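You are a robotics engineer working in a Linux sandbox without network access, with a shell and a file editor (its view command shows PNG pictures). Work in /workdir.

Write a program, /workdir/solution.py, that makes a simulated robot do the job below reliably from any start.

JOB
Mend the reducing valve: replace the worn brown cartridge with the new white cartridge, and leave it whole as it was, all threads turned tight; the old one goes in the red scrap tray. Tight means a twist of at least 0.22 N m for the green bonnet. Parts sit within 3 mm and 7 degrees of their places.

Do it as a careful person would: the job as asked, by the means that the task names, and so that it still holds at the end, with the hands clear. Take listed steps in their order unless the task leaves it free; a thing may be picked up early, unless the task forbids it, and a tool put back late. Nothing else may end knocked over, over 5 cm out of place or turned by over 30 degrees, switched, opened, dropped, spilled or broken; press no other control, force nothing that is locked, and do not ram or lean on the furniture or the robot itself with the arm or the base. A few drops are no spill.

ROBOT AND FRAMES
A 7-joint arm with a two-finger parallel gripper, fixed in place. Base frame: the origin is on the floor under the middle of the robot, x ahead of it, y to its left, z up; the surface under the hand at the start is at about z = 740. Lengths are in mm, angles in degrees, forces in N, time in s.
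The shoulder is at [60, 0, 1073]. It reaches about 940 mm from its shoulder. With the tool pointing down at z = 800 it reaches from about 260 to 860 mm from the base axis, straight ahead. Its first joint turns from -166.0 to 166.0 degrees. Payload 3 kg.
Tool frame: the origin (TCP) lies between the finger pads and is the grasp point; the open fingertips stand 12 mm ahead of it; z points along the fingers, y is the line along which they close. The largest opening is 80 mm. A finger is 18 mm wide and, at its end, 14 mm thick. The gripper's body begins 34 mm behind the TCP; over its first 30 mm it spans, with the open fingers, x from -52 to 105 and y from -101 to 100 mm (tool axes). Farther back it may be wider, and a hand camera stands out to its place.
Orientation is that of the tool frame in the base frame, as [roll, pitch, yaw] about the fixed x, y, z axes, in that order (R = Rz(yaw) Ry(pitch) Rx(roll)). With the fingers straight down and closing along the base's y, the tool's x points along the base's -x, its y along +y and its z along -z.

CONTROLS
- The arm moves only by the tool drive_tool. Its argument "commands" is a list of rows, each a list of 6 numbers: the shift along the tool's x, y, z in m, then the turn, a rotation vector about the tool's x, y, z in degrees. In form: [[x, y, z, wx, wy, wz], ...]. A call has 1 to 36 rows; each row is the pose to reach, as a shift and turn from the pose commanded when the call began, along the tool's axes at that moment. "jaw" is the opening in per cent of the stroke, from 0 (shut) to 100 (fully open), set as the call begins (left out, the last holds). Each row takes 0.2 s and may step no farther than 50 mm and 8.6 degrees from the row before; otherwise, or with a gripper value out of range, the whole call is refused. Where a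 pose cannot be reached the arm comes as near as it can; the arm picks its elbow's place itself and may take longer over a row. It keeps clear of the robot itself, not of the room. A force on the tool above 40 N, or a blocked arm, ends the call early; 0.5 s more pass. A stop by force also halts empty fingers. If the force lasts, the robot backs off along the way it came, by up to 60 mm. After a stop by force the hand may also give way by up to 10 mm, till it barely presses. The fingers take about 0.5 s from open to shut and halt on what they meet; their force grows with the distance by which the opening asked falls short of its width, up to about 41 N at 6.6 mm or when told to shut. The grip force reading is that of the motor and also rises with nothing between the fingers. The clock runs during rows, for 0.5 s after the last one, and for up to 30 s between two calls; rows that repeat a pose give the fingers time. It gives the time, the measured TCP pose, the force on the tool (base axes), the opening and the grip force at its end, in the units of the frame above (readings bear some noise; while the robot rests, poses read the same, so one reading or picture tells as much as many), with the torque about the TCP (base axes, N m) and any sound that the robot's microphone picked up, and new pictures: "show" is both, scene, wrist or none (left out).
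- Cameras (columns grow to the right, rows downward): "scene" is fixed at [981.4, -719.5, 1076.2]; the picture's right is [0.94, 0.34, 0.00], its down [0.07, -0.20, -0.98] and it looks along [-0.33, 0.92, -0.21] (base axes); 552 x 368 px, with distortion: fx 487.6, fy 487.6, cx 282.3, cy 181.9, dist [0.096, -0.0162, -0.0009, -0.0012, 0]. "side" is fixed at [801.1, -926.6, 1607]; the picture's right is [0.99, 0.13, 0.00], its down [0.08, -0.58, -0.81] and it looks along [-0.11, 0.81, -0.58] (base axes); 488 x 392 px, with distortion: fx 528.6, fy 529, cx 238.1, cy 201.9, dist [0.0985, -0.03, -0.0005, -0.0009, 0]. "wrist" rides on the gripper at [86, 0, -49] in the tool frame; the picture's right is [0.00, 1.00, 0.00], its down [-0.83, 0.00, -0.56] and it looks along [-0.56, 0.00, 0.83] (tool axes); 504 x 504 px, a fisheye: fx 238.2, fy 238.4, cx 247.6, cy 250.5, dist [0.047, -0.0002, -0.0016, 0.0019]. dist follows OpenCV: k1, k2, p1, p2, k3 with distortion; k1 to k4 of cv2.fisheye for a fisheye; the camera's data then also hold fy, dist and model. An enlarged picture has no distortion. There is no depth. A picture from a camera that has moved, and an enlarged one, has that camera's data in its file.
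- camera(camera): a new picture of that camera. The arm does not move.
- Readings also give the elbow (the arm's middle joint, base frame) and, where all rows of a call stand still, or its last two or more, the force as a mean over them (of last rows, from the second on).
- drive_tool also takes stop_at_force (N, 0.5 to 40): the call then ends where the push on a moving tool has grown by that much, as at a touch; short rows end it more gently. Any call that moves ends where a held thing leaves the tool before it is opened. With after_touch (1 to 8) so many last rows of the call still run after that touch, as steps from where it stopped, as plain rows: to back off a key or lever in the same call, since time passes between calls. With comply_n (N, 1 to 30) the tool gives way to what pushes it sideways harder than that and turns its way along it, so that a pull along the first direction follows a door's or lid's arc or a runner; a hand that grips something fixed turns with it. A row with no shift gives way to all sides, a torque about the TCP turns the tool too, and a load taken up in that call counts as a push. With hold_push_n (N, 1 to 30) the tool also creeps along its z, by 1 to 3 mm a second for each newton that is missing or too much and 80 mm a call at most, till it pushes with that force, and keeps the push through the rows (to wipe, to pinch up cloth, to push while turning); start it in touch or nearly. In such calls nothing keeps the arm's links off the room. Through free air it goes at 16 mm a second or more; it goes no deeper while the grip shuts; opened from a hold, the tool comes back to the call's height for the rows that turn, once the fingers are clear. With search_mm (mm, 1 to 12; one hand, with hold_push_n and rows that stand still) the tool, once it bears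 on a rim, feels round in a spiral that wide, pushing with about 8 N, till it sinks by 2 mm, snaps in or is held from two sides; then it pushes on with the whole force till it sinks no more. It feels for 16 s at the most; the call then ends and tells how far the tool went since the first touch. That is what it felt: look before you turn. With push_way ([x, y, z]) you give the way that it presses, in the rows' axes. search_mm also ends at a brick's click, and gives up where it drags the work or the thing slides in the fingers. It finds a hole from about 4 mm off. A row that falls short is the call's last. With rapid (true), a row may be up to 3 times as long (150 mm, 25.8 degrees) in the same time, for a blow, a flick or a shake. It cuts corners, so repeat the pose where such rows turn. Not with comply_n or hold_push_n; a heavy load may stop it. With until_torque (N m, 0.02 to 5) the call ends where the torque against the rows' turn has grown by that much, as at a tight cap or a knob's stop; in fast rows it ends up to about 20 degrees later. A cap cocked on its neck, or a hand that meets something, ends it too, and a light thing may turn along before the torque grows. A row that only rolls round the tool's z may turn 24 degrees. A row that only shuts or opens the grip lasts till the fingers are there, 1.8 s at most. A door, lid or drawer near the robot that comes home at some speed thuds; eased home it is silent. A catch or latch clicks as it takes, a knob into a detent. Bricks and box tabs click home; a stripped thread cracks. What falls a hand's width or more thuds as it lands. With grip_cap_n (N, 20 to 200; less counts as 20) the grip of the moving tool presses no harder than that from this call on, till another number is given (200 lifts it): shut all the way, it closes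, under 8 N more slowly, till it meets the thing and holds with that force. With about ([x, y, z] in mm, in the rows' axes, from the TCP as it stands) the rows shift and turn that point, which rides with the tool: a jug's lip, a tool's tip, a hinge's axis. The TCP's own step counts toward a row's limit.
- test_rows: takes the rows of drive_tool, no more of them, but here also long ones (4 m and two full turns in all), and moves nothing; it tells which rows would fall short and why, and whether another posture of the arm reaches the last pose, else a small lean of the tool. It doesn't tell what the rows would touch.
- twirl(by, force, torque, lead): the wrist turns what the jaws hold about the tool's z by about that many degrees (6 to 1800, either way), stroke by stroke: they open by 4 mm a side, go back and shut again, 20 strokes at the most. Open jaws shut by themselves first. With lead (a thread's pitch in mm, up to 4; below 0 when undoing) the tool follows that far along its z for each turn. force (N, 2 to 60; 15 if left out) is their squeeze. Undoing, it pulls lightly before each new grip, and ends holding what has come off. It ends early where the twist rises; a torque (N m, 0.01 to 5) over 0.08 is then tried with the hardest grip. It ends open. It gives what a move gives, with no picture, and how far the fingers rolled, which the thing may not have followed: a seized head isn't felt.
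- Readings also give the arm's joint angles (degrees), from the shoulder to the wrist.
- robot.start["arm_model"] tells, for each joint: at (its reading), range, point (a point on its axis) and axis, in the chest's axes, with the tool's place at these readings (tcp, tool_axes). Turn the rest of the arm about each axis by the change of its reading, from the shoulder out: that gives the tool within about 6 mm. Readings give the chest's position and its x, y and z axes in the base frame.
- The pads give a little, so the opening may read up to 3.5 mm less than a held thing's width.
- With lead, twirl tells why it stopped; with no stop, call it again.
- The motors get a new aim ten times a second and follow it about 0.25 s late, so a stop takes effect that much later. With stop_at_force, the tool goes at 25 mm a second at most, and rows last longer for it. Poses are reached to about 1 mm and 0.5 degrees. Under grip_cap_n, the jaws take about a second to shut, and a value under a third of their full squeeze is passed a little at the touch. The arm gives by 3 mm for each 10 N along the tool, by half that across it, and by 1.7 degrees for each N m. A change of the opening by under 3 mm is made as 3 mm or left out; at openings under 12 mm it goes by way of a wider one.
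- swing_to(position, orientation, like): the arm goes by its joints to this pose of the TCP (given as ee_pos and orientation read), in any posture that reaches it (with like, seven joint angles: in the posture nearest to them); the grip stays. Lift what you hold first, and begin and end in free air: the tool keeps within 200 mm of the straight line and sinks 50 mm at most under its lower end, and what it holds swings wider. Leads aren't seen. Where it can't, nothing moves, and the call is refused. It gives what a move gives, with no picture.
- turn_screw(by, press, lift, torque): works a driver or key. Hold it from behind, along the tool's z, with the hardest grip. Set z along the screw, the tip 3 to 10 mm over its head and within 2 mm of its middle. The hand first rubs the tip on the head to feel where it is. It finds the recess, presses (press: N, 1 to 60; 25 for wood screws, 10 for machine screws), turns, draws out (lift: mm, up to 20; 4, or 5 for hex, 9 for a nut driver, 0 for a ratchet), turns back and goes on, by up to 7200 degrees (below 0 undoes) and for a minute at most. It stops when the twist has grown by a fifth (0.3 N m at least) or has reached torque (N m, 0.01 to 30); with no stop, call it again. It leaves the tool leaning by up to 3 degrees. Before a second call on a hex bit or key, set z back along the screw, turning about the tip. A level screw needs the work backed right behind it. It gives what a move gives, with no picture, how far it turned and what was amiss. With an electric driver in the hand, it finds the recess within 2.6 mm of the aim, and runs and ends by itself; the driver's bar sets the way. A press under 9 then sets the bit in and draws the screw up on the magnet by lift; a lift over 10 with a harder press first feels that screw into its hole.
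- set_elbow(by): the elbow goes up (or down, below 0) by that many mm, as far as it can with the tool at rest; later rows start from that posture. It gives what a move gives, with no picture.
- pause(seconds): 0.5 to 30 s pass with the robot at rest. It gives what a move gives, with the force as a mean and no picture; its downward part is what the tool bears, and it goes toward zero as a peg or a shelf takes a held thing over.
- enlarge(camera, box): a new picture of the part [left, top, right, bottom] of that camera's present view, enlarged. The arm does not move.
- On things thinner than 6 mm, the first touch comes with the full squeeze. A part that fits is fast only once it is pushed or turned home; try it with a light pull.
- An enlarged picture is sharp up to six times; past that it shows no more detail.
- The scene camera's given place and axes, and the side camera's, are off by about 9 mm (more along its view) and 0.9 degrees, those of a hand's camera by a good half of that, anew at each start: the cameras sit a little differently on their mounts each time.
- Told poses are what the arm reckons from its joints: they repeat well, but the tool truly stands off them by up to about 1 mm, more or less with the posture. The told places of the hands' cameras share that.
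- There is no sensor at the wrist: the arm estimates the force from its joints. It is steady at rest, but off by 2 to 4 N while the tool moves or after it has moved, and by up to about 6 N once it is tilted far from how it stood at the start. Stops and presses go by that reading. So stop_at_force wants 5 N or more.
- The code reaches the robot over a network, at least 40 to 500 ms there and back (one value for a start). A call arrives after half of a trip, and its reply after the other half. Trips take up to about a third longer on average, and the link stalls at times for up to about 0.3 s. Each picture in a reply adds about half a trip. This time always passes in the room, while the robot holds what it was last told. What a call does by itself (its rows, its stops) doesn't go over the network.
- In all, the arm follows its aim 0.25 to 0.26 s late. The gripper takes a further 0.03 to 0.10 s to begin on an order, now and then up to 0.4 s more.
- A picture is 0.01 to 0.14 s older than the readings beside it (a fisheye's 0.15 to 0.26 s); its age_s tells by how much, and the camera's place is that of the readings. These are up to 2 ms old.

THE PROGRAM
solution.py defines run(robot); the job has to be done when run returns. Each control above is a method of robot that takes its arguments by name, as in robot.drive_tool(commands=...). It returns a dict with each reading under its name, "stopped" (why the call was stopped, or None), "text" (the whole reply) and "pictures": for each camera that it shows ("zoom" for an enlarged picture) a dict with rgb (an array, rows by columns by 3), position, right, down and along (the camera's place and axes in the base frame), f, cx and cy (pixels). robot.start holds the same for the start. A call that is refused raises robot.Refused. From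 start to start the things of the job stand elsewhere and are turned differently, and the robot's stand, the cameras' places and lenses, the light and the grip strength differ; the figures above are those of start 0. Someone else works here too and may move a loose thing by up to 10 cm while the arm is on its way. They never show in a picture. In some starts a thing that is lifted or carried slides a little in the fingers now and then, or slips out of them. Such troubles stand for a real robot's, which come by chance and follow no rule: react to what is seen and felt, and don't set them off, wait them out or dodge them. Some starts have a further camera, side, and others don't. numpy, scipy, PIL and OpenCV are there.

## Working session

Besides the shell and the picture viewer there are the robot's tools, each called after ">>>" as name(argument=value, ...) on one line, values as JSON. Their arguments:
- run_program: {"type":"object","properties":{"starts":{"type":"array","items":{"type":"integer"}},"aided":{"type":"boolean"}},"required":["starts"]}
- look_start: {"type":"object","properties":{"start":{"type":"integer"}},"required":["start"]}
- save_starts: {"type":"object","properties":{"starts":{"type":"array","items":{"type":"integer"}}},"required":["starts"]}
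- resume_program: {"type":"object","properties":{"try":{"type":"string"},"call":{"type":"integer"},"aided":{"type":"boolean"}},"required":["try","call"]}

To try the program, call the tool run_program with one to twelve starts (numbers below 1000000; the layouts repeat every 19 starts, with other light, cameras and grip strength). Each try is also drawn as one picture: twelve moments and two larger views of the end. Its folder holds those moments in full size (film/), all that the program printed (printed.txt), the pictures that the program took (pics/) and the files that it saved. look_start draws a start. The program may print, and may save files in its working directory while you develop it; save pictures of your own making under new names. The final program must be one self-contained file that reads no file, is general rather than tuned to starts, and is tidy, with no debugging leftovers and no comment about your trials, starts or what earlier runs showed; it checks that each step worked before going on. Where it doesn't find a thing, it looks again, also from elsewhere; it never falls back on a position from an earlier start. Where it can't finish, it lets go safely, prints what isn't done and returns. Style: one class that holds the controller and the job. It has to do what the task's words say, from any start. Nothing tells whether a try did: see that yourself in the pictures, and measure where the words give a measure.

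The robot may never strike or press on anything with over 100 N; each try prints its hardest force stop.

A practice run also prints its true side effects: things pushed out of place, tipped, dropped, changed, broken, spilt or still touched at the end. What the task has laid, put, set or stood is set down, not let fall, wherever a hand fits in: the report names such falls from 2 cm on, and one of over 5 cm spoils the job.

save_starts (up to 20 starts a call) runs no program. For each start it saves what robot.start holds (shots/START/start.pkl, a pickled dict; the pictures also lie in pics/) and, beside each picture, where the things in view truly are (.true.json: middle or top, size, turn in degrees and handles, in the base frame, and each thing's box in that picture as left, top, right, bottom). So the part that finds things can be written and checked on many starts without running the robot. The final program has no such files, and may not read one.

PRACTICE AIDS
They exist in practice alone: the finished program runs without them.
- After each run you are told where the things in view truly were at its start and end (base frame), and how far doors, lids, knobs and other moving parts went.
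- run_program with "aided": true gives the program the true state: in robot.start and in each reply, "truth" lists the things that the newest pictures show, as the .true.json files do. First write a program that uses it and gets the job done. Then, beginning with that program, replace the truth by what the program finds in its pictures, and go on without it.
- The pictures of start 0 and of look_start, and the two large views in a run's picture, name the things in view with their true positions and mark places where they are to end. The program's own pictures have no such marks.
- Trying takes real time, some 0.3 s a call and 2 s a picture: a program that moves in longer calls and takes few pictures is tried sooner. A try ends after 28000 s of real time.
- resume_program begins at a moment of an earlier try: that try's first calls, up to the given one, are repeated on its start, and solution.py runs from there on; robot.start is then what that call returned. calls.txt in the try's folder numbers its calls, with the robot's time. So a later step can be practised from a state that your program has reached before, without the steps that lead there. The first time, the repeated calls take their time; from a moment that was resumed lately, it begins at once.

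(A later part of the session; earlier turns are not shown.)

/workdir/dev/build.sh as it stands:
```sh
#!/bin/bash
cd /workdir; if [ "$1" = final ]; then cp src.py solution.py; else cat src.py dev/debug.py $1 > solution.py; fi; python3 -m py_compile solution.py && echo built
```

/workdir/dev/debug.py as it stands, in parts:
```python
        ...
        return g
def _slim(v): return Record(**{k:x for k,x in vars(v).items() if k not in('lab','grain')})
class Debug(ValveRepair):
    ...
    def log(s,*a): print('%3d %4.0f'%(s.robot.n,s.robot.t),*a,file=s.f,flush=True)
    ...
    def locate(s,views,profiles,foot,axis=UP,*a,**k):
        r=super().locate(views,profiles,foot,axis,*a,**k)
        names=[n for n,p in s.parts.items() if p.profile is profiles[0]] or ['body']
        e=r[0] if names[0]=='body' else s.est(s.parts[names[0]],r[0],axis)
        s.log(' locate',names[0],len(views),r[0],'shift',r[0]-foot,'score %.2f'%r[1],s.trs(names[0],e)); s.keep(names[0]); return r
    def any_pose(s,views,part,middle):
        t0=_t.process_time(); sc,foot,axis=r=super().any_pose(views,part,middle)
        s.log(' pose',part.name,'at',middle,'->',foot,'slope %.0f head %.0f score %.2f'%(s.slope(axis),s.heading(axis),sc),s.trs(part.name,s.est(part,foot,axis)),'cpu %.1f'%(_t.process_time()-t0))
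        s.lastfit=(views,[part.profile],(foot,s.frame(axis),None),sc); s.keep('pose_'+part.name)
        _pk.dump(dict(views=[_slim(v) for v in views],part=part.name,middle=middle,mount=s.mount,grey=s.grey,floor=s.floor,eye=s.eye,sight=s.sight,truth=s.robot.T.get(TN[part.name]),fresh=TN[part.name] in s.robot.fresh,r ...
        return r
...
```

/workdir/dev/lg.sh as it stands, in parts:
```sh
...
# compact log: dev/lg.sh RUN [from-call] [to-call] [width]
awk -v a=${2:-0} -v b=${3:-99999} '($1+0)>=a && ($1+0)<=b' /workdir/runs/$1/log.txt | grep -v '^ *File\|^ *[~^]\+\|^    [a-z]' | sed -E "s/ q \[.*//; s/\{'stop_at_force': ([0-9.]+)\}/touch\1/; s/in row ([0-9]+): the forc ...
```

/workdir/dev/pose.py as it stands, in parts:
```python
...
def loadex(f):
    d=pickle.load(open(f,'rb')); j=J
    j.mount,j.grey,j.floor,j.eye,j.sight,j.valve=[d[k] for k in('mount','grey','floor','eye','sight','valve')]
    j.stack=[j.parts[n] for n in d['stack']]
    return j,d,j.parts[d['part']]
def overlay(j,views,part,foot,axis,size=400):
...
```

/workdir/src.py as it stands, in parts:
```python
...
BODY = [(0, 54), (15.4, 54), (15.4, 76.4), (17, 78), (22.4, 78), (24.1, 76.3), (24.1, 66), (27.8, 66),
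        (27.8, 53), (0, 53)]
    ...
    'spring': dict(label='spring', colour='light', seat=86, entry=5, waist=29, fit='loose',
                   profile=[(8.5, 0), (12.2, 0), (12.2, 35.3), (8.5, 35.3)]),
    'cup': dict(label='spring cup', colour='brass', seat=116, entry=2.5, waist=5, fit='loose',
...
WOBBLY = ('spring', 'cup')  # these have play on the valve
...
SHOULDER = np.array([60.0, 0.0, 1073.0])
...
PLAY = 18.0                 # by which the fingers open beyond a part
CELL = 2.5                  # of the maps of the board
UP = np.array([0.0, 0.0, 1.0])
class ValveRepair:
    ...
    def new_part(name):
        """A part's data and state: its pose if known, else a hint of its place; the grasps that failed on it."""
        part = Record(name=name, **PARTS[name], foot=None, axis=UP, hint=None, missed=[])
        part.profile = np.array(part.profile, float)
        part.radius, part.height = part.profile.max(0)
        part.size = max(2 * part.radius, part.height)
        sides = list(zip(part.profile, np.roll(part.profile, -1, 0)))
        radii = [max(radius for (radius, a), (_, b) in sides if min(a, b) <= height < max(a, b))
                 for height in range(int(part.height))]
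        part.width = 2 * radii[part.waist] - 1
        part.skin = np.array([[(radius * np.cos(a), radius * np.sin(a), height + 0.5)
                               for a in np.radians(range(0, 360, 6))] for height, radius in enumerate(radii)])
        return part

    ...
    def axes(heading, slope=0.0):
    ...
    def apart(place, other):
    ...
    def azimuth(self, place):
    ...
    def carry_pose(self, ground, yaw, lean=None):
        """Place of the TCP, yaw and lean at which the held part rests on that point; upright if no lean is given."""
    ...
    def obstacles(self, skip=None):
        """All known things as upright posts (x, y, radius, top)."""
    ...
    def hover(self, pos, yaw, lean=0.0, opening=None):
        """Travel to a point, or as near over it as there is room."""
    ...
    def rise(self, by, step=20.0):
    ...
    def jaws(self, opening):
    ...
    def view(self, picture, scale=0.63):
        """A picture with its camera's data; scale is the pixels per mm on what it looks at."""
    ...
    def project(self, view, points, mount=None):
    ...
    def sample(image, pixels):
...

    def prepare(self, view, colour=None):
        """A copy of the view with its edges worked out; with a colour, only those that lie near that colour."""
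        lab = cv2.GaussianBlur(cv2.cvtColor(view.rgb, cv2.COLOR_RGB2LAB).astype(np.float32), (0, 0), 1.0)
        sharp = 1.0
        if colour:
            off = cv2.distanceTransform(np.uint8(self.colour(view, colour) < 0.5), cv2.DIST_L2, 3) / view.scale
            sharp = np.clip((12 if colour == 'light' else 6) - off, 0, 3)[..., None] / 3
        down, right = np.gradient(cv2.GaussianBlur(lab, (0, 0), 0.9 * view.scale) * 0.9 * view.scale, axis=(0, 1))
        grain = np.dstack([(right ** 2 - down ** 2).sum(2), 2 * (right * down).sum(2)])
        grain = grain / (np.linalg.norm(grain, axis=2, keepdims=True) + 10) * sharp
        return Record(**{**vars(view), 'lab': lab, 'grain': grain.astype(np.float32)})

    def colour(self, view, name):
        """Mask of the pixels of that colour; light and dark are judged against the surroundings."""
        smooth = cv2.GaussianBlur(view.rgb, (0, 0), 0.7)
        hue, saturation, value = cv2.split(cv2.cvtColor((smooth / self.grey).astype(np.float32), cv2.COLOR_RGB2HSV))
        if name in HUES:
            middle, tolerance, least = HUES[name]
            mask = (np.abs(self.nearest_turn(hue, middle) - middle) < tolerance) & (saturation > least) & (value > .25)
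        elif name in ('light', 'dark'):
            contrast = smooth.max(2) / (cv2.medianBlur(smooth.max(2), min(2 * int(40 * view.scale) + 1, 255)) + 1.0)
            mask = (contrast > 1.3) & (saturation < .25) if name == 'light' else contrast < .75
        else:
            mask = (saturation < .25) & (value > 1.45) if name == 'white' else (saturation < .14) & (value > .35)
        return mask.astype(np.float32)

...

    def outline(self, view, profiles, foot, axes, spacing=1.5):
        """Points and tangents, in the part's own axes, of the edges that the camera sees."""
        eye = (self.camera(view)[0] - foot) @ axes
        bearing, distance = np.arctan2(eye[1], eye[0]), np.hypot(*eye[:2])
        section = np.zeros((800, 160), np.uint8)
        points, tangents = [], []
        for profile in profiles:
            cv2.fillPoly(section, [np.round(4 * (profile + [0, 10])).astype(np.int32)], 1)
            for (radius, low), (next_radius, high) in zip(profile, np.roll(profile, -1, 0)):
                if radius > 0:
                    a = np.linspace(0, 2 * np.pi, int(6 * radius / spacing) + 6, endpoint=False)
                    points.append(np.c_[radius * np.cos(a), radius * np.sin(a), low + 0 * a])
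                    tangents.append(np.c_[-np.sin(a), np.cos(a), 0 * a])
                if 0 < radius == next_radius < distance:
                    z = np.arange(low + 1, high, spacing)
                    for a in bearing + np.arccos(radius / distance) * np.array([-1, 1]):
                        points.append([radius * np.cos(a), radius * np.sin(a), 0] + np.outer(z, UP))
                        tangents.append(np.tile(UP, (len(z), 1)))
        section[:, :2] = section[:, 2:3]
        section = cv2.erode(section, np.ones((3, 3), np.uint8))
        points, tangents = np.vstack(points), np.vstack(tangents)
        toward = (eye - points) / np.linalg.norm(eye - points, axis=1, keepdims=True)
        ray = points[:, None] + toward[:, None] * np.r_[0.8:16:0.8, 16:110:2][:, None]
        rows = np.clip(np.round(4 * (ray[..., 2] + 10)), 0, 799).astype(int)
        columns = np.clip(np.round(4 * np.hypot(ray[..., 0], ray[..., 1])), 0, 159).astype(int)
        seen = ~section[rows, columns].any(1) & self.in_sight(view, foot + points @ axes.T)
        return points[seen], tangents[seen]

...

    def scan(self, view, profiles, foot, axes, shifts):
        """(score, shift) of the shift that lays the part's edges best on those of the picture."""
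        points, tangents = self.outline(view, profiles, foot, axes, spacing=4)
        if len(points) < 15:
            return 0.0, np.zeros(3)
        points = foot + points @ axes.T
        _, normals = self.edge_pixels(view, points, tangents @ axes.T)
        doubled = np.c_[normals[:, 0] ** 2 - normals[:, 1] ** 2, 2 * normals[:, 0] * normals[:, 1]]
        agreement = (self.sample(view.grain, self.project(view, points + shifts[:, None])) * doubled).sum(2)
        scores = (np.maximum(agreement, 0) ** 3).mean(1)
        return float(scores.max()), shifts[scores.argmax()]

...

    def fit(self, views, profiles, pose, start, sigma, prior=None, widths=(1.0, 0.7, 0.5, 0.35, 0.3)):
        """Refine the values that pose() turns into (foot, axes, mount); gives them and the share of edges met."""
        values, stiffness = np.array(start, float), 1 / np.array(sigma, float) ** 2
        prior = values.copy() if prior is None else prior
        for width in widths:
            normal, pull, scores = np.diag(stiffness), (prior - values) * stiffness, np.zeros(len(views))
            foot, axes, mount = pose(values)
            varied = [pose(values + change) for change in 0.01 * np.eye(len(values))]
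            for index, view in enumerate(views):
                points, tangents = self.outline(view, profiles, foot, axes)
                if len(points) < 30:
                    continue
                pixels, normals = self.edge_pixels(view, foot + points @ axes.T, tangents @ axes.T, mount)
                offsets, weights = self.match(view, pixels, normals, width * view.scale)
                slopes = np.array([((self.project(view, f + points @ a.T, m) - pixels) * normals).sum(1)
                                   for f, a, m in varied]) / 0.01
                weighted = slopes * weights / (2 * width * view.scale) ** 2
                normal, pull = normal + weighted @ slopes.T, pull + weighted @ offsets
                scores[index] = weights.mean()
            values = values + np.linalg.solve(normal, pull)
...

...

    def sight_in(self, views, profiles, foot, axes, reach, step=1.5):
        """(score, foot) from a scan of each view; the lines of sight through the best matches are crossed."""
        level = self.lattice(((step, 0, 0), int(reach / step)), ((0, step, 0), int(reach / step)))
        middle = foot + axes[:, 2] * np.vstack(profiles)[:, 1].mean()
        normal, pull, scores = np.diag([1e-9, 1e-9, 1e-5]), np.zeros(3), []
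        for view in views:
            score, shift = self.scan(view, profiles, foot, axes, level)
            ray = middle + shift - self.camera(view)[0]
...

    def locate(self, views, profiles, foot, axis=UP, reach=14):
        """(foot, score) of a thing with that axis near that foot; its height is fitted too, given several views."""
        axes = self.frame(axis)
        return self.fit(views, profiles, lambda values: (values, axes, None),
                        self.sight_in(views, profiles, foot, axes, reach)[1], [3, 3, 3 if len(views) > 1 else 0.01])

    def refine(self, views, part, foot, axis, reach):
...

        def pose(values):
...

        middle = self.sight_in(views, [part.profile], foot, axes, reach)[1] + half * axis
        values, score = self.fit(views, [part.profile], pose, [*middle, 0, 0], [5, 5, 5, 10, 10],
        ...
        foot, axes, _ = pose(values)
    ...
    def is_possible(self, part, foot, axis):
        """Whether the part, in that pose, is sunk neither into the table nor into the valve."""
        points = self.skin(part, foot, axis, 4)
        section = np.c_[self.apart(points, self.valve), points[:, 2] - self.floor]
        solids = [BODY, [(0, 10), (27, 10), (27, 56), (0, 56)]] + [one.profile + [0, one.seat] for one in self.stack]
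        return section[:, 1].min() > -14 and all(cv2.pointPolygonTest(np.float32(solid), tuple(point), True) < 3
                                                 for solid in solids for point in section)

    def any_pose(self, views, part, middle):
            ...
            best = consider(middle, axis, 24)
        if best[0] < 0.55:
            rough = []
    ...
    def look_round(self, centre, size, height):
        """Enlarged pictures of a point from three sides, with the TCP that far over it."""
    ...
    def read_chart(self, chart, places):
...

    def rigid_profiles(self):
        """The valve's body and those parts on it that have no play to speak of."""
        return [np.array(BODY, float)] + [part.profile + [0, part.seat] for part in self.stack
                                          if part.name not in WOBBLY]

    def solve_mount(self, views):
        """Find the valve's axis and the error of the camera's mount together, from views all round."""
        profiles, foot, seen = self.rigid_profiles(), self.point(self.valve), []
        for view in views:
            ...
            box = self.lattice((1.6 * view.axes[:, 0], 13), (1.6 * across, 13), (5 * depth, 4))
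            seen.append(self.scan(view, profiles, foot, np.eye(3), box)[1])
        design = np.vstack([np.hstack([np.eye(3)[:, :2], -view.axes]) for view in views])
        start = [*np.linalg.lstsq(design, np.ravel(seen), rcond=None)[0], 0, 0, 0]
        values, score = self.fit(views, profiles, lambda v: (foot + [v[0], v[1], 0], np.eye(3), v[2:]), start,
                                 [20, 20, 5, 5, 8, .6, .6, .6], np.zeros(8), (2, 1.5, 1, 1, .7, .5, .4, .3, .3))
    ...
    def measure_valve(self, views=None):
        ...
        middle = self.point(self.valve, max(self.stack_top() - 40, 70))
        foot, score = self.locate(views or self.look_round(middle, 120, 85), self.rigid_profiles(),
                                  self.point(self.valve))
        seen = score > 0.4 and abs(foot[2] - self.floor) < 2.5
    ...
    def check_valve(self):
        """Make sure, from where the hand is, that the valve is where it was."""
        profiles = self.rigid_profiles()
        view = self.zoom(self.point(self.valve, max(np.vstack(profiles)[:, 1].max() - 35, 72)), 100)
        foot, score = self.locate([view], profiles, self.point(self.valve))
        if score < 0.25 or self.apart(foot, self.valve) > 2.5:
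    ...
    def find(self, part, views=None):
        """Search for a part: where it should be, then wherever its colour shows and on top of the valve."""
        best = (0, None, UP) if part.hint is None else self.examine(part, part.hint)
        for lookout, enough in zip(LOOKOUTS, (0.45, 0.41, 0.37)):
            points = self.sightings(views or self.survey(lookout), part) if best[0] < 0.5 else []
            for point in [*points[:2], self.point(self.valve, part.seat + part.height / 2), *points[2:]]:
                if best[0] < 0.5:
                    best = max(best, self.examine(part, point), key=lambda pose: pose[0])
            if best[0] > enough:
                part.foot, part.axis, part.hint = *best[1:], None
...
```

```bash
cd /workdir && cp src.py dev/src_v2d.py && python3 - <<'E'
import re
s=open('src.py').read()
def rep(a,b,n=1):
    global s
    assert s.count(a)==n,(a,s.count(a))
    s=s.replace(a,b)
rep("profile=[(8.5, 0), (12.2, 0), (12.2, 35.3), (8.5, 35.3)]),","profile=[(8.5, 0), *((12.2, height) for height in np.linspace(0, 35.1, 10)), (8.5, 35.1)]),")
rep('''        part.profile = np.array(part.profile, float)
''','''        part.profile = np.array(part.profile, float)
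        part.profiles, part.coiled = [part.profile], name == 'spring'
''')
a=s.index("    def prepare(self"); b=s.index("    def colour(self")
s=s[:a]+'''    def prepare(self, view, colour=None):
        """A copy of the view with the run of its edges and of fine stripes; with a colour, only near that colour."""
        def blur(image, width):
            return cv2.GaussianBlur(image, (0, 0), width * view.scale)

        def doubled_angles(image):
            down, right = np.gradient(image * view.scale, axis=(0, 1))
            return np.dstack([(right ** 2 - down ** 2).sum(2), 2 * (right * down).sum(2)])

        def levelled(field, noise):
            return np.float32(field / (np.linalg.norm(field, axis=2, keepdims=True) + noise) * near)

        lab, near = cv2.GaussianBlur(np.float32(cv2.cvtColor(view.rgb, cv2.COLOR_RGB2LAB)), (0, 0), 1.0), 1.0
        if colour:
            off = cv2.distanceTransform(np.uint8(self.colour(view, colour) < 0.5), cv2.DIST_L2, 3) / view.scale
            near = np.clip((12 if colour == 'light' else 6) - off, 0, 3)[..., None] / 3
        return Record(**{**vars(view), 'lab': lab, 'edges': levelled(doubled_angles(blur(lab, 0.9)), 12),
                         'stripes': levelled(blur(doubled_angles(lab[..., :1]), 0.7), 60)})

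'''+s[b:]
rep("def outline(self, view, profiles, foot","def outline(self, view, shape, foot")
rep("        for profile in profiles:\n","        for profile in shape.profiles:\n")
rep("if 0 < radius == next_radius < distance:","if 0 < radius == next_radius < distance and not shape.coiled:")
rep("def scan(self, view, profiles,","def scan(self, view, shape,")
rep("self.outline(view, profiles,","self.outline(view, shape,",2)
rep('''        agreement = (self.sample(view.grain, self.project(view, points + shifts[:, None])) * doubled).sum(2)
''','''        field = view.stripes if shape.coiled else view.edges
        agreement = (self.sample(field, self.project(view, points + shifts[:, None])) * doubled).sum(2)
''')
rep('''    def fit(self, views, profiles, pose,''','''    def climb(self, views, shape, pose, start, sigma):
        """The fit for coils, whose lines run the right way all over the part but at no fixed places."""
        def score(values):
            return np.mean([self.scan(view, shape, *pose(values)[:2], np.zeros((1, 3)))[0] for view in views])

        values = np.array(start, float)
        for share in (0.4, 0.3, 0.2, 0.15, 0.1, 0.05):
            for step in share * np.diag(sigma):
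                values = max((values, values + step, values - step), key=score)
        return values, float(score(values))

    def fit(self, views, shape, pose,''')
rep('''        values, stiffness = np.array(start''','''        if shape.coiled:
            return self.climb(views, shape, pose, start, sigma)
        values, stiffness = np.array(start''')
rep("def sight_in(self, views, profiles,","def sight_in(self, views, shape,")
rep("np.vstack(profiles)[:, 1].mean()","np.vstack(shape.profiles)[:, 1].mean()")
rep("self.scan(view, profiles, foot, axes, level)","self.scan(view, shape, foot, axes, level)")
rep("def locate(self, views, profiles,","def locate(self, views, shape,")
rep("return self.fit(views, profiles, lambda","return self.fit(views, shape, lambda")
rep("self.sight_in(views, profiles, foot","self.sight_in(views, shape, foot")
s=s.replace("[part.profile], ","part, ")
rep("part.profiles, part.coiled = part, ","part.profiles, part.coiled = [part.profile], ")
rep('''    def rigid_profiles(self):''','''    def valve_shape(self):''')
rep('''        return [np.array(BODY, float)] + [part.profile + [0, part.seat] for part in self.stack
                                          if part.name not in WOBBLY]
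''','''        fitted = [part.profile + [0, part.seat] for part in self.stack if part.name not in WOBBLY]
        return Record(profiles=[np.array(BODY, float), *fitted], coiled=False)
''')
rep("profiles, foot, seen = self.rigid_profiles(),","shape, foot, seen = self.valve_shape(),")
rep("self.scan(view, profiles, foot, np.eye(3), box)","self.scan(view, shape, foot, np.eye(3), box)")
rep("values, score = self.fit(views, profiles, lambda v","values, score = self.fit(views, shape, lambda v")
rep('''self.locate(views or self.look_round(middle, 120, 85), self.rigid_profiles(),
                                  self.point(self.valve))''','''self.locate(views or self.look_round(middle, 120, 85), self.valve_shape(), self.point(self.valve))''')
rep("        profiles = self.rigid_profiles()\n","        shape = self.valve_shape()\n")
rep("np.vstack(profiles)[:, 1].max()","np.vstack(shape.profiles)[:, 1].max()")
rep("self.locate([view], profiles,","self.locate([view], shape,")
rep('''        """Whether the part, in that pose, is sunk neither into the table nor into the valve."""
''','''        """Whether the part, in that pose, is over the open table and sunk neither into that nor into the valve."""
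''')
rep('''        return section[:, 1].min() > -14 and all(cv2.pointPolygonTest(np.float32(solid), tuple(point), True) < 3
                                                 for solid in solids for point in section)
''','''        return (section[:, 1].min() > -14 and self.read_chart(self.table, points[None, :, :2]).mean() > 0.3
                and all(cv2.pointPolygonTest(np.float32(solid), tuple(point), True) < 3
                        for solid in solids for point in section))
''')
open('src.py','w').write(s)
d=open('dev/debug.py').read()
d=d.replace("('lab','grain')","('lab','edges','stripes')").replace("p.profile is profiles[0]","p is profiles").replace("s.lastfit=(views,[part.profile],","s.lastfit=(views,part,").replace("valve=s.valve,stack=","valve=s.valve,table=np.packbits(s.table),stack=")
open('dev/debug.py','w').write(d)
d=open('dev/pose.py').read()
d=d.replace("[part.profile]","part").replace("    return j,d,","    j.table=np.unpackbits(d['table']).reshape(j.grid.shape[:2])>0 if 'table' in d else np.ones(j.grid.shape[:2],bool)\n    return j,d,")
open('dev/pose.py','w').write(d)
E
grep -n "profiles" src.py | cut -c1-140; awk 'length>120{print FILENAME": "FNR": "length}' src.py; cd dev; python3 pose.py '../runs/030_start51/e3[1-6]?_spring.pkl' '../runs/030_start51/e4[2-4]?_spring.pkl' ../runs/030_start51/e1078_spring.pkl '../runs/028_start3[0-4]/e2??_spring.pkl' | cut -c13-
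```

```text
94:        part.profiles, part.coiled = [part.profile], name == 'spring'
499:        for profile in shape.profiles:
598:        middle = foot + axes[:, 2] * np.vstack(shape.profiles)[:, 1].mean()
718:        return Record(profiles=[np.array(BODY, float), *fitted], coiled=False)
844:        view = self.zoom(self.point(self.valve, max(np.vstack(shape.profiles)[:, 1].max() - 35, 72)), 100)
e317_spring.pkl old 0.36 new 0.55 slope 84/90 err [-1.2  1.  -0.3] off [-30.   2.  -7.] t 7.7
e330_spring.pkl old 0.32 new 0.54 slope 83/90 err [-1.6  1.4 -0. ] off [  2.  -4. -10.] t 7.4
e336_spring.pkl old 0.00 new 0.00 slope 0/90 err [-52.5 156.   82.7] off [  52. -156.  -65.] t 7.5
e342_spring.pkl old 0.18 new 0.12 slope 5/90 err [-56.4 149.5  99. ] off [  61. -153.  -93.] t 7.4
e348_spring.pkl old 0.26 new 0.11 slope 88/90 err [ 15.8 122.9  -5.5] off [  -8. -134.  -10.] t 7.6
e354_spring.pkl old 0.24 new 0.15 slope 61/90 err [-53.4 217.3  14.7] off [  22. -206.  -10.] t 7.6
e367_spring.pkl old 0.31 new 0.55 slope 83/90 err [-1.6  1.4  0. ] off [  2.  -1. -10.] t 7.5
e424_spring.pkl old 0.43 new 0.24 slope 86/90 err [ 27.1 286.3  12.2] off [   0. -268.  -10.] t 7.7
e430_spring.pkl old 0.32 new 0.20 slope 39/90 err [-20.5 219.   93.4] off [  32. -226.  -65.] t 7.6
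e442_spring.pkl old 0.49 new 0.24 slope 89/90 err [ 26.6 289.5  -2.5] off [ -32. -302.    4.] t 7.6
e1078_spring.pkl old 0.33 new 0.57 slope 90/90 err [-0.4  2.   1.1] off [ 0. -2. -2.] t 7.4
e227_spring.pkl old 0.59 new 0.76 slope 2/0 err [-0.7  0.3 -1.5] off [-0. -1.  1.] t 0.5
e226_spring.pkl old 0.55 new 0.75 slope 1/0 err [-1.  -0.7 -0.8] off [ 1. -0.  1.] t 0.5
e235_spring.pkl old 0.60 new 0.74 slope 1/0 err [-0.4  0.4  0.8] off [0. 0. 0.] t 0.5
e227_spring.pkl old 0.63 new 0.78 slope 1/0 err [-0.2 -0.9 -1.5] off [ 0. -0.  1.] t 0.5
e237_spring.pkl old 0.50 new 0.76 slope 0/0 err [-0.8  0.1 -0.6] off [-0. -2.  1.] t 0.5
e257_spring.pkl old 0.61 new 0.80 slope 1/0 err [ 0.2  0.1 -0.8] off [ 0. -1.  1.] t 0.5
```

```bash
cd /workdir; grep "pose bonnet\|!! in\|take bonnet\|drive\|SET_DOWN\|holds\|sightings" runs/030_start54/log.txt | awk '$1>94 && $1<240' | sed -E 's/ q \[.*//; s/ +/ /g; s/ cpu.*//; s/ F \[.*gap/ gap/; s/: the force on the tool changed.*//' | cut -c1-160 | head -50
```

```text
 98 205 !! in set_down RuntimeError harness drop
 98 205 !! in park RuntimeError harness drop
104 213 pose bonnet at [667.4 209.4 864.8] -> [661.9 152.7 840.1] slope 58 head 96 score 0.14 true [767. 203. 725.] tilt 109 ERR [-109.5 -9. 90.4]
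111 235 sightings bonnet [770. 212.5 790.7] [712.5 172.5 845.7] [697.5 240. 845.7] [622.5 292.5 790.7] true [767. 203. 725.] tilt 109
117 248 pose bonnet at [770. 212.5 790.7] -> [732.9 171.7 795.1] slope 109 head 41 score 0.49 true [767. 203. 725.] tilt 109 ERR [ 0.7 -1. 23.7]
123 266 pose bonnet at [712.5 172.5 845.7] -> [694.1 153.1 836.6] slope 121 head 29 score 0.15 true [767. 203. 725.] tilt 109 ERR [-36. -29.3 53.5]
129 283 pose bonnet at [667.4 209.4 864.8] -> [671.2 161.1 850.1] slope 60 head 106 score 0.12 true [767. 203. 725.] tilt 109 ERR [-107.2 -1.1 100. ]
135 300 pose bonnet at [697.5 240. 845.7] -> [739.6 208.1 792. ] slope 93 head 130 score 0.18 true [767. 203. 725.] tilt 109 ERR [-58.6 42.8 36.6]
141 319 pose bonnet at [622.5 292.5 790.7] -> [654.7 262.2 802.7] slope 90 head 102 score 0.11 true [767. 203. 725.] tilt 109 ERR [-122.2 107.2 48.4]
143 335 take bonnet [751.7 189. 789.5] rating -5.2 room 12.0 yaw 44 lean -20 w 57.9 open 78 sq 1 pr 0
148 349 holds [24.4 0. 2.9] [-1. -0. -0.] lean 90 False
149 351 SET_DOWN [825. 37.5 749.8] 137.8 -0.5
151 359 drive {'stop_at_force': 7.0} 22 [843.2, 20.9, 781.3] [179.9, -0.5, -42.2] gap 57.3 28.2 in row 12
159 372 pose bonnet at [825. 37.5 778.9] -> [853.3 -0.1 782.4] slope 99 head 138 score 0.54 true [817. 33. 728.] tilt 98 ERR [ 0.4 -0.5 21.1]
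161 384 take bonnet [803.4 45.3 772.2] rating 3.3 room 12.0 yaw -42 lean 0 w 43.0 open 63 sq 1 pr 1
165 396 holds [-67.2 0. -10.1] [ 1. -0. 0.1] lean -99 False
166 398 SET_DOWN [825. 37.5 749.8] 62.8 -8.6
168 406 drive {'stop_at_force': 7.0} 22 [816.3, 20.3, 778.6] [-179.9, -8.4, -117.2] gap 43.0 27.7 in row 12
176 419 pose bonnet at [825. 37.5 778.9] -> [842.7 77.3 782.2] slope 98 head -116 score 0.50 true [821. 35. 728.] tilt 98 ERR [ 0.4 -1.4 21.6]
183 442 sightings bonnet [815. 65. 790.7] [747.5 107.5 845.7] [780. 5. 790.7] [625. 292.5 790.7] true [821. 35. 728.] tilt 98
189 455 pose bonnet at [815. 65. 790.7] -> [842.7 77.4 782. ] slope 98 head -116 score 0.48 true [821. 35. 728.] tilt 98 ERR [ 0.5 -1.2 21.5]
195 472 pose bonnet at [747.5 107.5 845.7] -> [813. 61.3 824.9] slope 88 head 155 score 0.11 true [821. 35. 728.] tilt 98 ERR [-52.2 47.4 67.8]
201 490 pose bonnet at [667.4 209.4 864.8] -> [665.7 205.5 865.9] slope 4 head 2 score 0.12 true [821. 35. 728.] tilt 98 ERR [-151.5 170.6 135.7]
207 510 pose bonnet at [780. 5. 790.7] -> [824.3 47.6 816.5] slope 106 head -119 score 0.11 true [821. 35. 728.] tilt 98 ERR [-19.8 -28.3 45.9]
213 528 pose bonnet at [625. 292.5 790.7] -> [634.9 333. 804.8] slope 91 head -75 score 0.13 true [821. 35. 728.] tilt 98 ERR [-173.5 250.7 47.1]
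215 544 take bonnet [813.1 16.2 772.7] rating 5.5 room 11.1 yaw 64 lean 28 w 43.0 open 63 sq 1 pr 1
221 559 holds [-64.6 0. 23.6] [ 0.9 0. -0.3] lean -70 False
222 561 SET_DOWN [750. 12.5 749.8] -74.0 -65.0
224 571 drive {'stop_at_force': 7.0} 22 [749.3, 14.1, 821.9] [-179.8, -65.2, 105.8] gap 43.0 27.7 in row 10
232 584 pose bonnet at [750. 12.5 778.9] -> [751. 8.2 750.4] slope 0 head 66 score 0.54 true [751. 9. 749.] tilt 0 ERR [ 0. -0.7 1.4]
239 606 holds [-0.3 0. 13.7] [ 0. 0. -1.] lean 0 True
```

```bash
cd /workdir && for n in 58 53; do grep "pose cup\|!! in\|take cup\|drive\|SET_DOWN\|holds\|grip cup" runs/030_start$n/log.txt | awk '$1>106 && $1<200' | sed -E 's/ q \[.*//; s/ +/ /g; s/ cpu.*//; s/ F \[.*gap/ gap/; s/: the force on the tool changed.*//; s/ at \[[^]]*\] ->//; s/ F \[.*//' | cut -c1-140 | head -26; echo; done
```

```text
108 234 drive {'jaw': 52.5} 1 [708.9, 165.7, 900.4] [-179.7, 1.1, -128.7] gap 42.0 0.0 ['heard: thud']
110 236 !! in set_down RuntimeError harness drop
110 236 !! in park RuntimeError harness drop
116 247 pose cup [709.6 166.7 762.2] slope 1 head 104 score 0.57 true [710. 165. 762.] tilt 0 ERR [-0.4 1.8 -0. ]
118 252 take cup [709. 166.6 787.5] rating -4.0 room 4.5 yaw 59 lean 0 w 13.0 open 21 sq 1 pr 0
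121 263 drive {'stop_at_force': 7.0} 35 [709.8, 166.5, 794.4] [-179.7, 0.3, -120.4] gap 21.0 0.1 in row 34
123 266 !! in pick RuntimeError the fingers missed the spring cup
129 278 pose cup [709.3 167.1 761.5] slope 1 head 16 score 0.57 true [710. 165. 762.] tilt 0 ERR [-0.6 2.1 -0.6]
131 288 take cup [709.5 167.2 786.9] rating -9.9 room 4.6 yaw 59 lean 0 w 13.0 open 21 sq 1 pr 0
134 298 drive {'stop_at_force': 7.0} 35 [710.6, 167.7, 794.5] [-179.9, 0.2, -120.6] gap 21.0 0.1 in row 32
136 301 !! in pick RuntimeError the fingers missed the spring cup
142 313 pose cup [709.6 166.8 761.8] slope 0 head 99 score 0.60 true [710. 165. 762.] tilt 0 ERR [-0.4 1.8 -0.3]
144 321 take cup [709.9 166.6 789.6] rating -14.6 room 2.2 yaw -76 lean -20 w 13.0 open 21 sq 1 pr 0
148 332 grip cup True 12.6 23.9
148 332 holds [-9.5 -0. 26.2] [ 0.3 0. -0.9] lean -20 False
149 334 SET_DOWN [662.5 125. 749. ] 191.7 -20.4
151 345 drive {'stop_at_force': 7.0} 22 [663.1, 125.3, 776.6] [-180.0, -20.4, 11.5] gap 12.6 23.8 in row 13
162 364 holds [-0. 0. 29.3] [ 0. 0. -1.] lean 0 True
164 369 SET_DOWN [762.5 50. 749. ] 94.1 0.0
166 376 drive {'stop_at_force': 7.0} 22 [763.3, 49.6, 778.2] [180.0, -0.2, -86.0] gap 24.7 23.9 in row 12
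176 391 holds [ 0.3 0. 13.5] [ 0. 0. -1.] lean 0 True
178 397 SET_DOWN [525. 287.5 749. ] 31.7 0.0
180 405 drive {'stop_at_force': 7.0} 22 [526.7, 288.2, 761.9] [-179.9, 0.0, -148.5] gap 43.4 23.6 in row 13
191 422 holds [ 0.4 0. 47.9] [ 0. 0. -1.] lean 0 True
196 431 !! in pick RuntimeError harness drop
196 431 !! in pull_off RuntimeError harness drop

107 216 take cup [632.6 269.9 879.2] rating 9.6 room 9.6 yaw 70 lean 0 w 31.8 open 49 sq 1 pr 1
111 222 grip cup True 31.8 34.6
111 222 holds [ 0.2 0. 13.8] [ 0. 0. -1.] lean 0 True
113 226 SET_DOWN [775. 162.5 749.7] 42.8 0.0
115 229 drive {'jaw': 52.24999999999999} 1 [662.5, 247.3, 901.0] [179.9, -5.0, -115.6] gap 42.0 0.1 ['heard: thud']
117 231 !! in set_down RuntimeError harness drop
117 231 !! in park RuntimeError harness drop
123 241 pose cup [637. 243.6 768.4] slope 107 head -70 score 0.17 true [664. 129. 737.] tilt 135 (old) ERR [-23.7 105.6 12.9]
136 272 pose cup [671.2 127.5 768.6] slope 136 head 165 score 0.57 true [664. 129. 737.] tilt 135 ERR [ 0.4 0.4 12.9]
138 285 take cup [667.3 128.3 765.8] rating -24.4 room 9.0 yaw -78 lean -20 w 31.5 open 48 sq 0 pr 0
143 297 grip cup True 28.7 34.9
143 297 holds [-0.6 3.4 -2.9] [ 0.1 -0.6 0.8] lean -20 False
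144 299 SET_DOWN [787.5 137.5 749.7] 130.7 -20.0
146 309 drive {'stop_at_force': 7.0} 22 [784.4, 137.0, 765.9] [179.8, -19.8, -49.2] gap 28.7 34.7 in row 11
154 321 pose cup [785.1 130.5 768.6] slope 135 head 40 score 0.63 true [790. 135. 741.] tilt 135 ERR [0.6 0.1 9.1]
156 329 take cup [787.3 132.7 765.1] rating -1.8 room 12.0 yaw 40 lean 0 w 31.8 open 52 sq 1 pr 1
160 340 grip cup True 32.2 35.0
160 340 holds [ 3.5 -0. -3.6] [-0.7 -0. 0.7] lean 135 False
161 342 SET_DOWN [800. -37.5 749.7] 102.1 29.5
163 353 drive {'stop_at_force': 7.0} 22 [801.1, -41.9, 767.0] [179.7, 29.5, -78.3] gap 32.2 34.7 in row 11
171 366 pose cup [784.5 -10.3 768.6] slope 135 head -41 score 0.63 true [789. -15. 737.] tilt 135 ERR [ 0.9 0.1 13. ]
173 376 take cup [787.1 -13. 765.4] rating 0.8 room 12.0 yaw 139 lean 15 w 31.8 open 52 sq 1 pr 1
177 387 grip cup True 31.8 34.4
177 387 holds [-4.4 0. -2.5] [ 0.9 -0. 0.5] lean -120 False
178 389 SET_DOWN [800. -62.5 749.7] -94.8 -53.8
180 402 drive {'stop_at_force': 7.0} 22 [799.7, -67.0, 767.4] [-179.9, -53.7, 85.0] gap 31.8 35.0 in row 11
```

```bash
cd /workdir && python3 - <<'E'
s=open('src.py').read()
a=s.index("        best = (0, None, UP) if part.hint is None"); b=s.index("            if best[0] > enough:")
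s=s[:a]+s[a:b].replace("best[0] < 0.5 ","best[0] < SURE ").replace("best[0] < 0.5:","best[0] < SURE:").replace("(0.45, 0.41, 0.37)","(SURE, SURE - 0.04, SURE - 0.08)")+s[b:].replace("if best[0] > enough:","if best[0] >= enough:",1)
s=s.replace("CELL = 2.5 ","SURE = 0.46                 # share of a part's edges that has to show for it to count as found\nCELL = 2.5 ")
open('src.py','w').write(s)
E
cat > dev/y3.py <<'E'
class Drop(Debug):
    """Dev harness: lays chosen parts on their side at random places."""
    def __init__(s,robot):
        super().__init__(robot); s.rng=np.random.default_rng(int(abs(np.sum(robot.start['joint angles']))*1000)+SEED); s.left=dict(TIMES)
    def drop(s):
        p=s.held; s.left[p.name]-=1; r=s.rng; posts=s.obstacles()
        for _ in range(400):
            way=s.axes(r.uniform(0,360))[:2,0]; d=r.uniform(70,200); place=s.valve+way*d
            if s.read_chart(s.table,np.array([[place,place+way*70,place+[70,0],place-[70,0],place+[0,70],place-[0,70]]])).min()>.9 and 380<s.apart(place,SHOULDER)<720 and (s.apart(posts,place)-posts[:,2]).min()>p.size/2: break
        yaw=s.azimuth(place)+r.uniform(-20,110); lean=r.choice([-60,-50,42])
        s.log('DROP',p.name,place,'foot 0 d %.0f lean %d'%(d,lean))
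        s.hover(s.carry_pose(s.point(place,r.uniform(20,40)),yaw,lean)[0],yaw,lean); s.jaws(p.width+20)
        p.foot=None; p.hint=s.point(s.pos,p.height/2); s.robot.pause(seconds=2); s.rise(30)
        raise RuntimeError('harness drop')
    def park(s):
        if s.left.get(s.held.name) and s.hold.proper: s.drop()
        super().park()
    def seat(s,part):
        if s.left.get(part.name): s.drop()
        super().seat(part)
    def work(s):
        row=0
        for _ in range(400):
            try:
                if not s.step(): return
            except RuntimeError as e:
                row=0 if 'harness' in str(e) else row+1; s.shaken=True
                if row>7: raise
JOB=Drop; SEED=0; TIMES=dict(spring=2,bonnet=1)
E
dev/build.sh dev/y3.py
```

```text
built
```

>>> run_program(starts=[59,60,61,62,63,64,65,66], aided=true)

```text
start 59: the program ran to its end; ended at 1066 s after 470 calls; force stops 0; side effects: none; picture: runs/031_start59/film.png
truly, at the start (base frame, mm): reducing valve body middle [657.0, 166.0, 788.0], turned -63.0 degrees; white cartridge middle [900.0, -25.0, 775.0], turned -78.0 degrees; yellow scale ring middle [657.0, 166.0, 898.0], turned -63.0 degrees; green bonnet middle [657.0, 166.0, 864.0], turned -63.0 degrees; red setting knob middle [657.0, 166.0, 913.0], turned -63.0 degrees; red scrap tray top [505.0, 376.0, 753.0], turned -47.0 degrees
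truly, at the end (base frame, mm): reducing valve body middle [657.0, 166.0, 788.0], turned -63.0 degrees; white cartridge middle [658.0, 166.0, 829.0], turned -45.0 degrees; yellow scale ring middle [658.0, 166.0, 898.0], turned -64.0 degrees; green bonnet middle [657.0, 166.0, 864.0], turned 145.0 degrees; red setting knob middle [657.0, 166.0, 913.0], turned -63.0 degrees; worn brown cartridge middle [505.0, 377.0, 779.0], turned -38.0 degrees; red scrap tray top [505.0, 376.0, 753.0], turned -47.0 degrees; grey kitting board middle [759.0, 244.0, 744.0], turned -47.0 degrees; red scrap tray middle [505.0, 376.0, 764.0], turned -47.0 degrees; leaflet middle [738.0, 499.0, 882.0], turned -47.0 degrees
Done: the new cartridge is in, the valve is whole and tight, and the worn one is in the tray.

start 60: the program ran to its end; ended at 921 s after 352 calls; force stops 0; side effects: none; picture: runs/031_start60/film.png
truly, at the start (base frame, mm): reducing valve body middle [585.0, 192.0, 788.0], turned -32.0 degrees; white cartridge middle [730.0, -27.0, 775.0], turned -2.0 degrees; yellow scale ring middle [585.0, 192.0, 898.0], turned -32.0 degrees; green bonnet middle [585.0, 192.0, 864.0], turned -32.0 degrees; red setting knob middle [585.0, 192.0, 913.0], turned -32.0 degrees; red scrap tray top [440.0, 388.0, 753.0], turned -47.0 degrees; red scrap tray middle [440.0, 388.0, 764.0], turned -47.0 degrees
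truly, at the end (base frame, mm): reducing valve body middle [585.0, 192.0, 788.0], turned -32.0 degrees; white cartridge middle [730.0, -27.0, 775.0], turned -2.0 degrees; blue slip ring middle [585.0, 192.0, 835.0], turned -32.0 degrees; steel spring middle [376.0, 238.0, 760.0], turned 143.0 degrees; brass spring cup middle [575.0, 62.0, 759.0], turned -1.0 degrees; yellow scale ring middle [651.0, 13.0, 753.0], turned -66.0 degrees; green bonnet middle [800.0, 83.0, 798.0], turned -62.0 degrees; red setting knob middle [625.0, 326.0, 759.0], turned -68.0 degrees; worn brown cartridge middle [585.0, 192.0, 829.0], turned -32.0 degrees; red scrap tray top [440.0, 388.0, 753.0], turned -47.0 degrees; red scrap tray middle [440.0, 388.0, 764.0], turned -47.0 degrees; grey kitting board middle [694.0, 255.0, 744.0], turned -47.0 degrees
Not done, as the arm was stopped on its way. Not yet in place: worn cartridge, new cartridge, spring, spring cup, bonnet, scale ring, setting knob.

start 61: the program ran to its end; ended at 1300 s after 449 calls; force stops 2, the hardest at 40 N; side effects: none; picture: runs/031_start61/film.png
truly, at the start (base frame, mm): reducing valve body middle [526.0, 252.0, 788.0], turned -57.0 degrees; white cartridge middle [733.0, 40.0, 775.0], turned 176.0 degrees; yellow scale ring middle [526.0, 252.0, 898.0], turned -57.0 degrees; green bonnet middle [526.0, 252.0, 864.0], turned -57.0 degrees; red setting knob middle [526.0, 252.0, 913.0], turned -57.0 degrees; red scrap tray top [390.0, 468.0, 753.0], turned -46.0 degrees; red scrap tray middle [390.0, 468.0, 764.0], turned -46.0 degrees
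truly, at the end (base frame, mm): reducing valve body middle [526.0, 252.0, 788.0], turned -57.0 degrees; white cartridge middle [733.0, 40.0, 775.0], turned 176.0 degrees; blue slip ring middle [525.0, 251.0, 835.0], turned -58.0 degrees; steel spring middle [350.0, 337.0, 760.0], turned 140.0 degrees; brass spring cup middle [613.0, 88.0, 759.0], turned -30.0 degrees; yellow scale ring middle [700.0, 224.0, 753.0], turned -66.0 degrees; green bonnet middle [811.0, 148.0, 798.0], turned -179.0 degrees; red setting knob middle [651.0, 300.0, 759.0], turned 62.0 degrees; worn brown cartridge middle [526.0, 252.0, 829.0], turned -57.0 degrees; red scrap tray top [390.0, 468.0, 753.0], turned -46.0 degrees; red scrap tray middle [390.0, 468.0, 764.0], turned -46.0 degrees; grey kitting board middle [646.0, 340.0, 744.0], turned -46.0 degrees; leaflet middle [621.0, 594.0, 882.0], turned -46.0 degrees
Not done, as the fingers missed the spring. Not yet in place: worn cartridge, new cartridge, spring, spring cup, bonnet, scale ring, setting knob.

start 62: the program ran to its end; ended at 535 s after 207 calls; force stops 0; side effects: rv bonnet on the floor; picture: runs/031_start62/film.png
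truly, at the start (base frame, mm): reducing valve body middle [734.0, 241.0, 788.0], turned -52.0 degrees; white cartridge middle [915.0, 82.0, 775.0], turned -20.0 degrees; yellow scale ring middle [734.0, 241.0, 898.0], turned -52.0 degrees; green bonnet middle [734.0, 241.0, 864.0], turned -52.0 degrees; red setting knob middle [734.0, 241.0, 913.0], turned -52.0 degrees; red scrap tray top [585.0, 425.0, 753.0], turned -46.0 degrees; red scrap tray middle [585.0, 425.0, 764.0], turned -46.0 degrees
truly, at the end (base frame, mm): reducing valve body middle [734.0, 241.0, 788.0], turned -52.0 degrees; white cartridge middle [915.0, 82.0, 775.0], turned -20.0 degrees; blue slip ring middle [734.0, 241.0, 835.0], turned -52.0 degrees; steel spring middle [734.0, 241.0, 853.0], turned -52.0 degrees; brass spring cup middle [734.0, 241.0, 875.0], turned -52.0 degrees; yellow scale ring middle [813.0, 63.0, 753.0], turned -157.0 degrees; green bonnet middle [297.0, -1304.0, 26.0], turned -3.0 degrees; red setting knob middle [600.0, 225.0, 759.0], turned -109.0 degrees; worn brown cartridge middle [734.0, 241.0, 829.0], turned -52.0 degrees; red scrap tray top [585.0, 425.0, 753.0], turned -46.0 degrees; red scrap tray middle [585.0, 425.0, 764.0], turned -46.0 degrees; grey kitting board middle [840.0, 295.0, 744.0], turned -46.0 degrees; leaflet middle [817.0, 549.0, 882.0], turned -46.0 degrees
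Not done, as the bonnet was not found. Not yet in place: worn cartridge, new cartridge, bonnet, scale ring, setting knob.

start 63: the program ran to its end; ended at 574 s after 213 calls; force stops 0; side effects: rv bonnet on the floor; picture: runs/031_start63/film.png
truly, at the start (base frame, mm): reducing valve body middle [644.0, 431.0, 788.0], turned -31.0 degrees; white cartridge middle [742.0, 253.0, 775.0], turned 8.0 degrees; yellow scale ring middle [644.0, 431.0, 898.0], turned -31.0 degrees; green bonnet middle [644.0, 431.0, 864.0], turned -31.0 degrees; red setting knob middle [644.0, 431.0, 913.0], turned -31.0 degrees; red scrap tray top [447.0, 537.0, 753.0], turned -42.0 degrees
truly, at the end (base frame, mm): reducing valve body middle [644.0, 431.0, 788.0], turned -31.0 degrees; white cartridge middle [742.0, 253.0, 775.0], turned 8.0 degrees; blue slip ring middle [644.0, 431.0, 835.0], turned -31.0 degrees; steel spring middle [644.0, 431.0, 853.0], turned -31.0 degrees; brass spring cup middle [644.0, 432.0, 875.0], turned -31.0 degrees; yellow scale ring middle [625.0, 288.0, 753.0], turned -6.0 degrees; green bonnet middle [273.0, -435.0, 26.0], turned -54.0 degrees; red setting knob middle [549.0, 337.0, 759.0], turned -63.0 degrees; worn brown cartridge middle [644.0, 431.0, 829.0], turned -31.0 degrees; red scrap tray top [447.0, 537.0, 753.0], turned -42.0 degrees; grey kitting board middle [710.0, 425.0, 744.0], turned -42.0 degrees; red scrap tray middle [447.0, 537.0, 764.0], turned -42.0 degrees; leaflet middle [670.0, 677.0, 882.0], turned -42.0 degrees
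Not done, as the bonnet was not found. Not yet in place: worn cartridge, new cartridge, bonnet, scale ring, setting knob.

start 64: the program ran to its end; ended at 908 s after 430 calls; force stops 0; side effects: none; picture: runs/031_start64/film.png
truly, at the start (base frame, mm): reducing valve body middle [712.0, 198.0, 788.0], turned -43.0 degrees; white cartridge middle [857.0, 54.0, 775.0], turned 141.0 degrees; yellow scale ring middle [712.0, 198.0, 898.0], turned -43.0 degrees; green bonnet middle [712.0, 198.0, 864.0], turned -43.0 degrees; red setting knob middle [712.0, 198.0, 913.0], turned -43.0 degrees; red scrap tray top [548.0, 344.0, 753.0], turned -42.0 degrees; red scrap tray middle [548.0, 344.0, 764.0], turned -42.0 degrees
truly, at the end (base frame, mm): reducing valve body middle [712.0, 198.0, 788.0], turned -43.0 degrees; white cartridge middle [712.0, 198.0, 829.0], turned -116.0 degrees; yellow scale ring middle [712.0, 198.0, 898.0], turned -28.0 degrees; green bonnet middle [712.0, 198.0, 864.0], turned -102.0 degrees; red setting knob middle [712.0, 198.0, 913.0], turned -43.0 degrees; worn brown cartridge middle [550.0, 347.0, 779.0], turned -25.0 degrees; red scrap tray top [549.0, 345.0, 753.0], turned -42.0 degrees; grey kitting board middle [813.0, 235.0, 744.0], turned -42.0 degrees; leaflet middle [770.0, 486.0, 882.0], turned -42.0 degrees; red scrap tray middle [549.0, 345.0, 764.0], turned -42.0 degrees
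Done: the new cartridge is in, the valve is whole and tight, and the worn one is in the tray.

start 65: the program ran to its end; ended at 1153 s after 503 calls; force stops 0; side effects: none; picture: runs/031_start65/film.png
truly, at the start (base frame, mm): reducing valve body middle [644.0, 222.0, 788.0], turned -52.0 degrees; white cartridge middle [741.0, 330.0, 775.0], turned -82.0 degrees; yellow scale ring middle [644.0, 222.0, 898.0], turned -52.0 degrees; green bonnet middle [644.0, 222.0, 864.0], turned -52.0 degrees; red setting knob middle [644.0, 222.0, 913.0], turned -52.0 degrees; red scrap tray top [514.0, 448.0, 753.0], turned -47.0 degrees
truly, at the end (base frame, mm): reducing valve body middle [644.0, 222.0, 788.0], turned -52.0 degrees; white cartridge middle [645.0, 222.0, 829.0], turned -88.0 degrees; yellow scale ring middle [644.0, 223.0, 898.0], turned -112.0 degrees; green bonnet middle [644.0, 222.0, 864.0], turned 108.0 degrees; red setting knob middle [644.0, 222.0, 913.0], turned -47.0 degrees; worn brown cartridge middle [513.0, 450.0, 779.0], turned -28.0 degrees; red scrap tray top [514.0, 448.0, 753.0], turned -47.0 degrees; grey kitting board middle [767.0, 315.0, 744.0], turned -47.0 degrees; red scrap tray middle [514.0, 448.0, 764.0], turned -47.0 degrees; leaflet middle [747.0, 570.0, 882.0], turned -47.0 degrees
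Done: the new cartridge is in, the valve is whole and tight, and the worn one is in the tray.

start 66: the program ran to its end; ended at 1148 s after 499 calls; force stops 0; side effects: none; picture: runs/031_start66/film.png
truly, at the start (base frame, mm): reducing valve body middle [565.0, 172.0, 788.0], turned -43.0 degrees; white cartridge middle [779.0, 56.0, 775.0], turned -141.0 degrees; yellow scale ring middle [565.0, 172.0, 898.0], turned -43.0 degrees; green bonnet middle [565.0, 172.0, 864.0], turned -43.0 degrees; red setting knob middle [565.0, 172.0, 913.0], turned -43.0 degrees; red scrap tray top [435.0, 411.0, 753.0], turned -48.0 degrees; red scrap tray middle [435.0, 411.0, 764.0], turned -48.0 degrees; grey kitting board middle [687.0, 275.0, 744.0], turned -48.0 degrees; leaflet middle [670.0, 530.0, 882.0], turned -48.0 degrees
truly, at the end (base frame, mm): reducing valve body middle [565.0, 172.0, 788.0], turned -43.0 degrees; white cartridge middle [566.0, 172.0, 829.0], turned -128.0 degrees; yellow scale ring middle [565.0, 173.0, 898.0], turned -27.0 degrees; green bonnet middle [565.0, 172.0, 864.0], turned -103.0 degrees; red setting knob middle [565.0, 172.0, 913.0], turned -118.0 degrees; worn brown cartridge middle [435.0, 415.0, 779.0], turned -14.0 degrees; red scrap tray top [435.0, 411.0, 753.0], turned -48.0 degrees; grey kitting board middle [687.0, 275.0, 744.0], turned -48.0 degrees; red scrap tray middle [435.0, 411.0, 764.0], turned -48.0 degrees; leaflet middle [670.0, 530.0, 882.0], turned -48.0 degrees
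Done: the new cartridge is in, the valve is whole and tight, and the worn one is in the tray.
```

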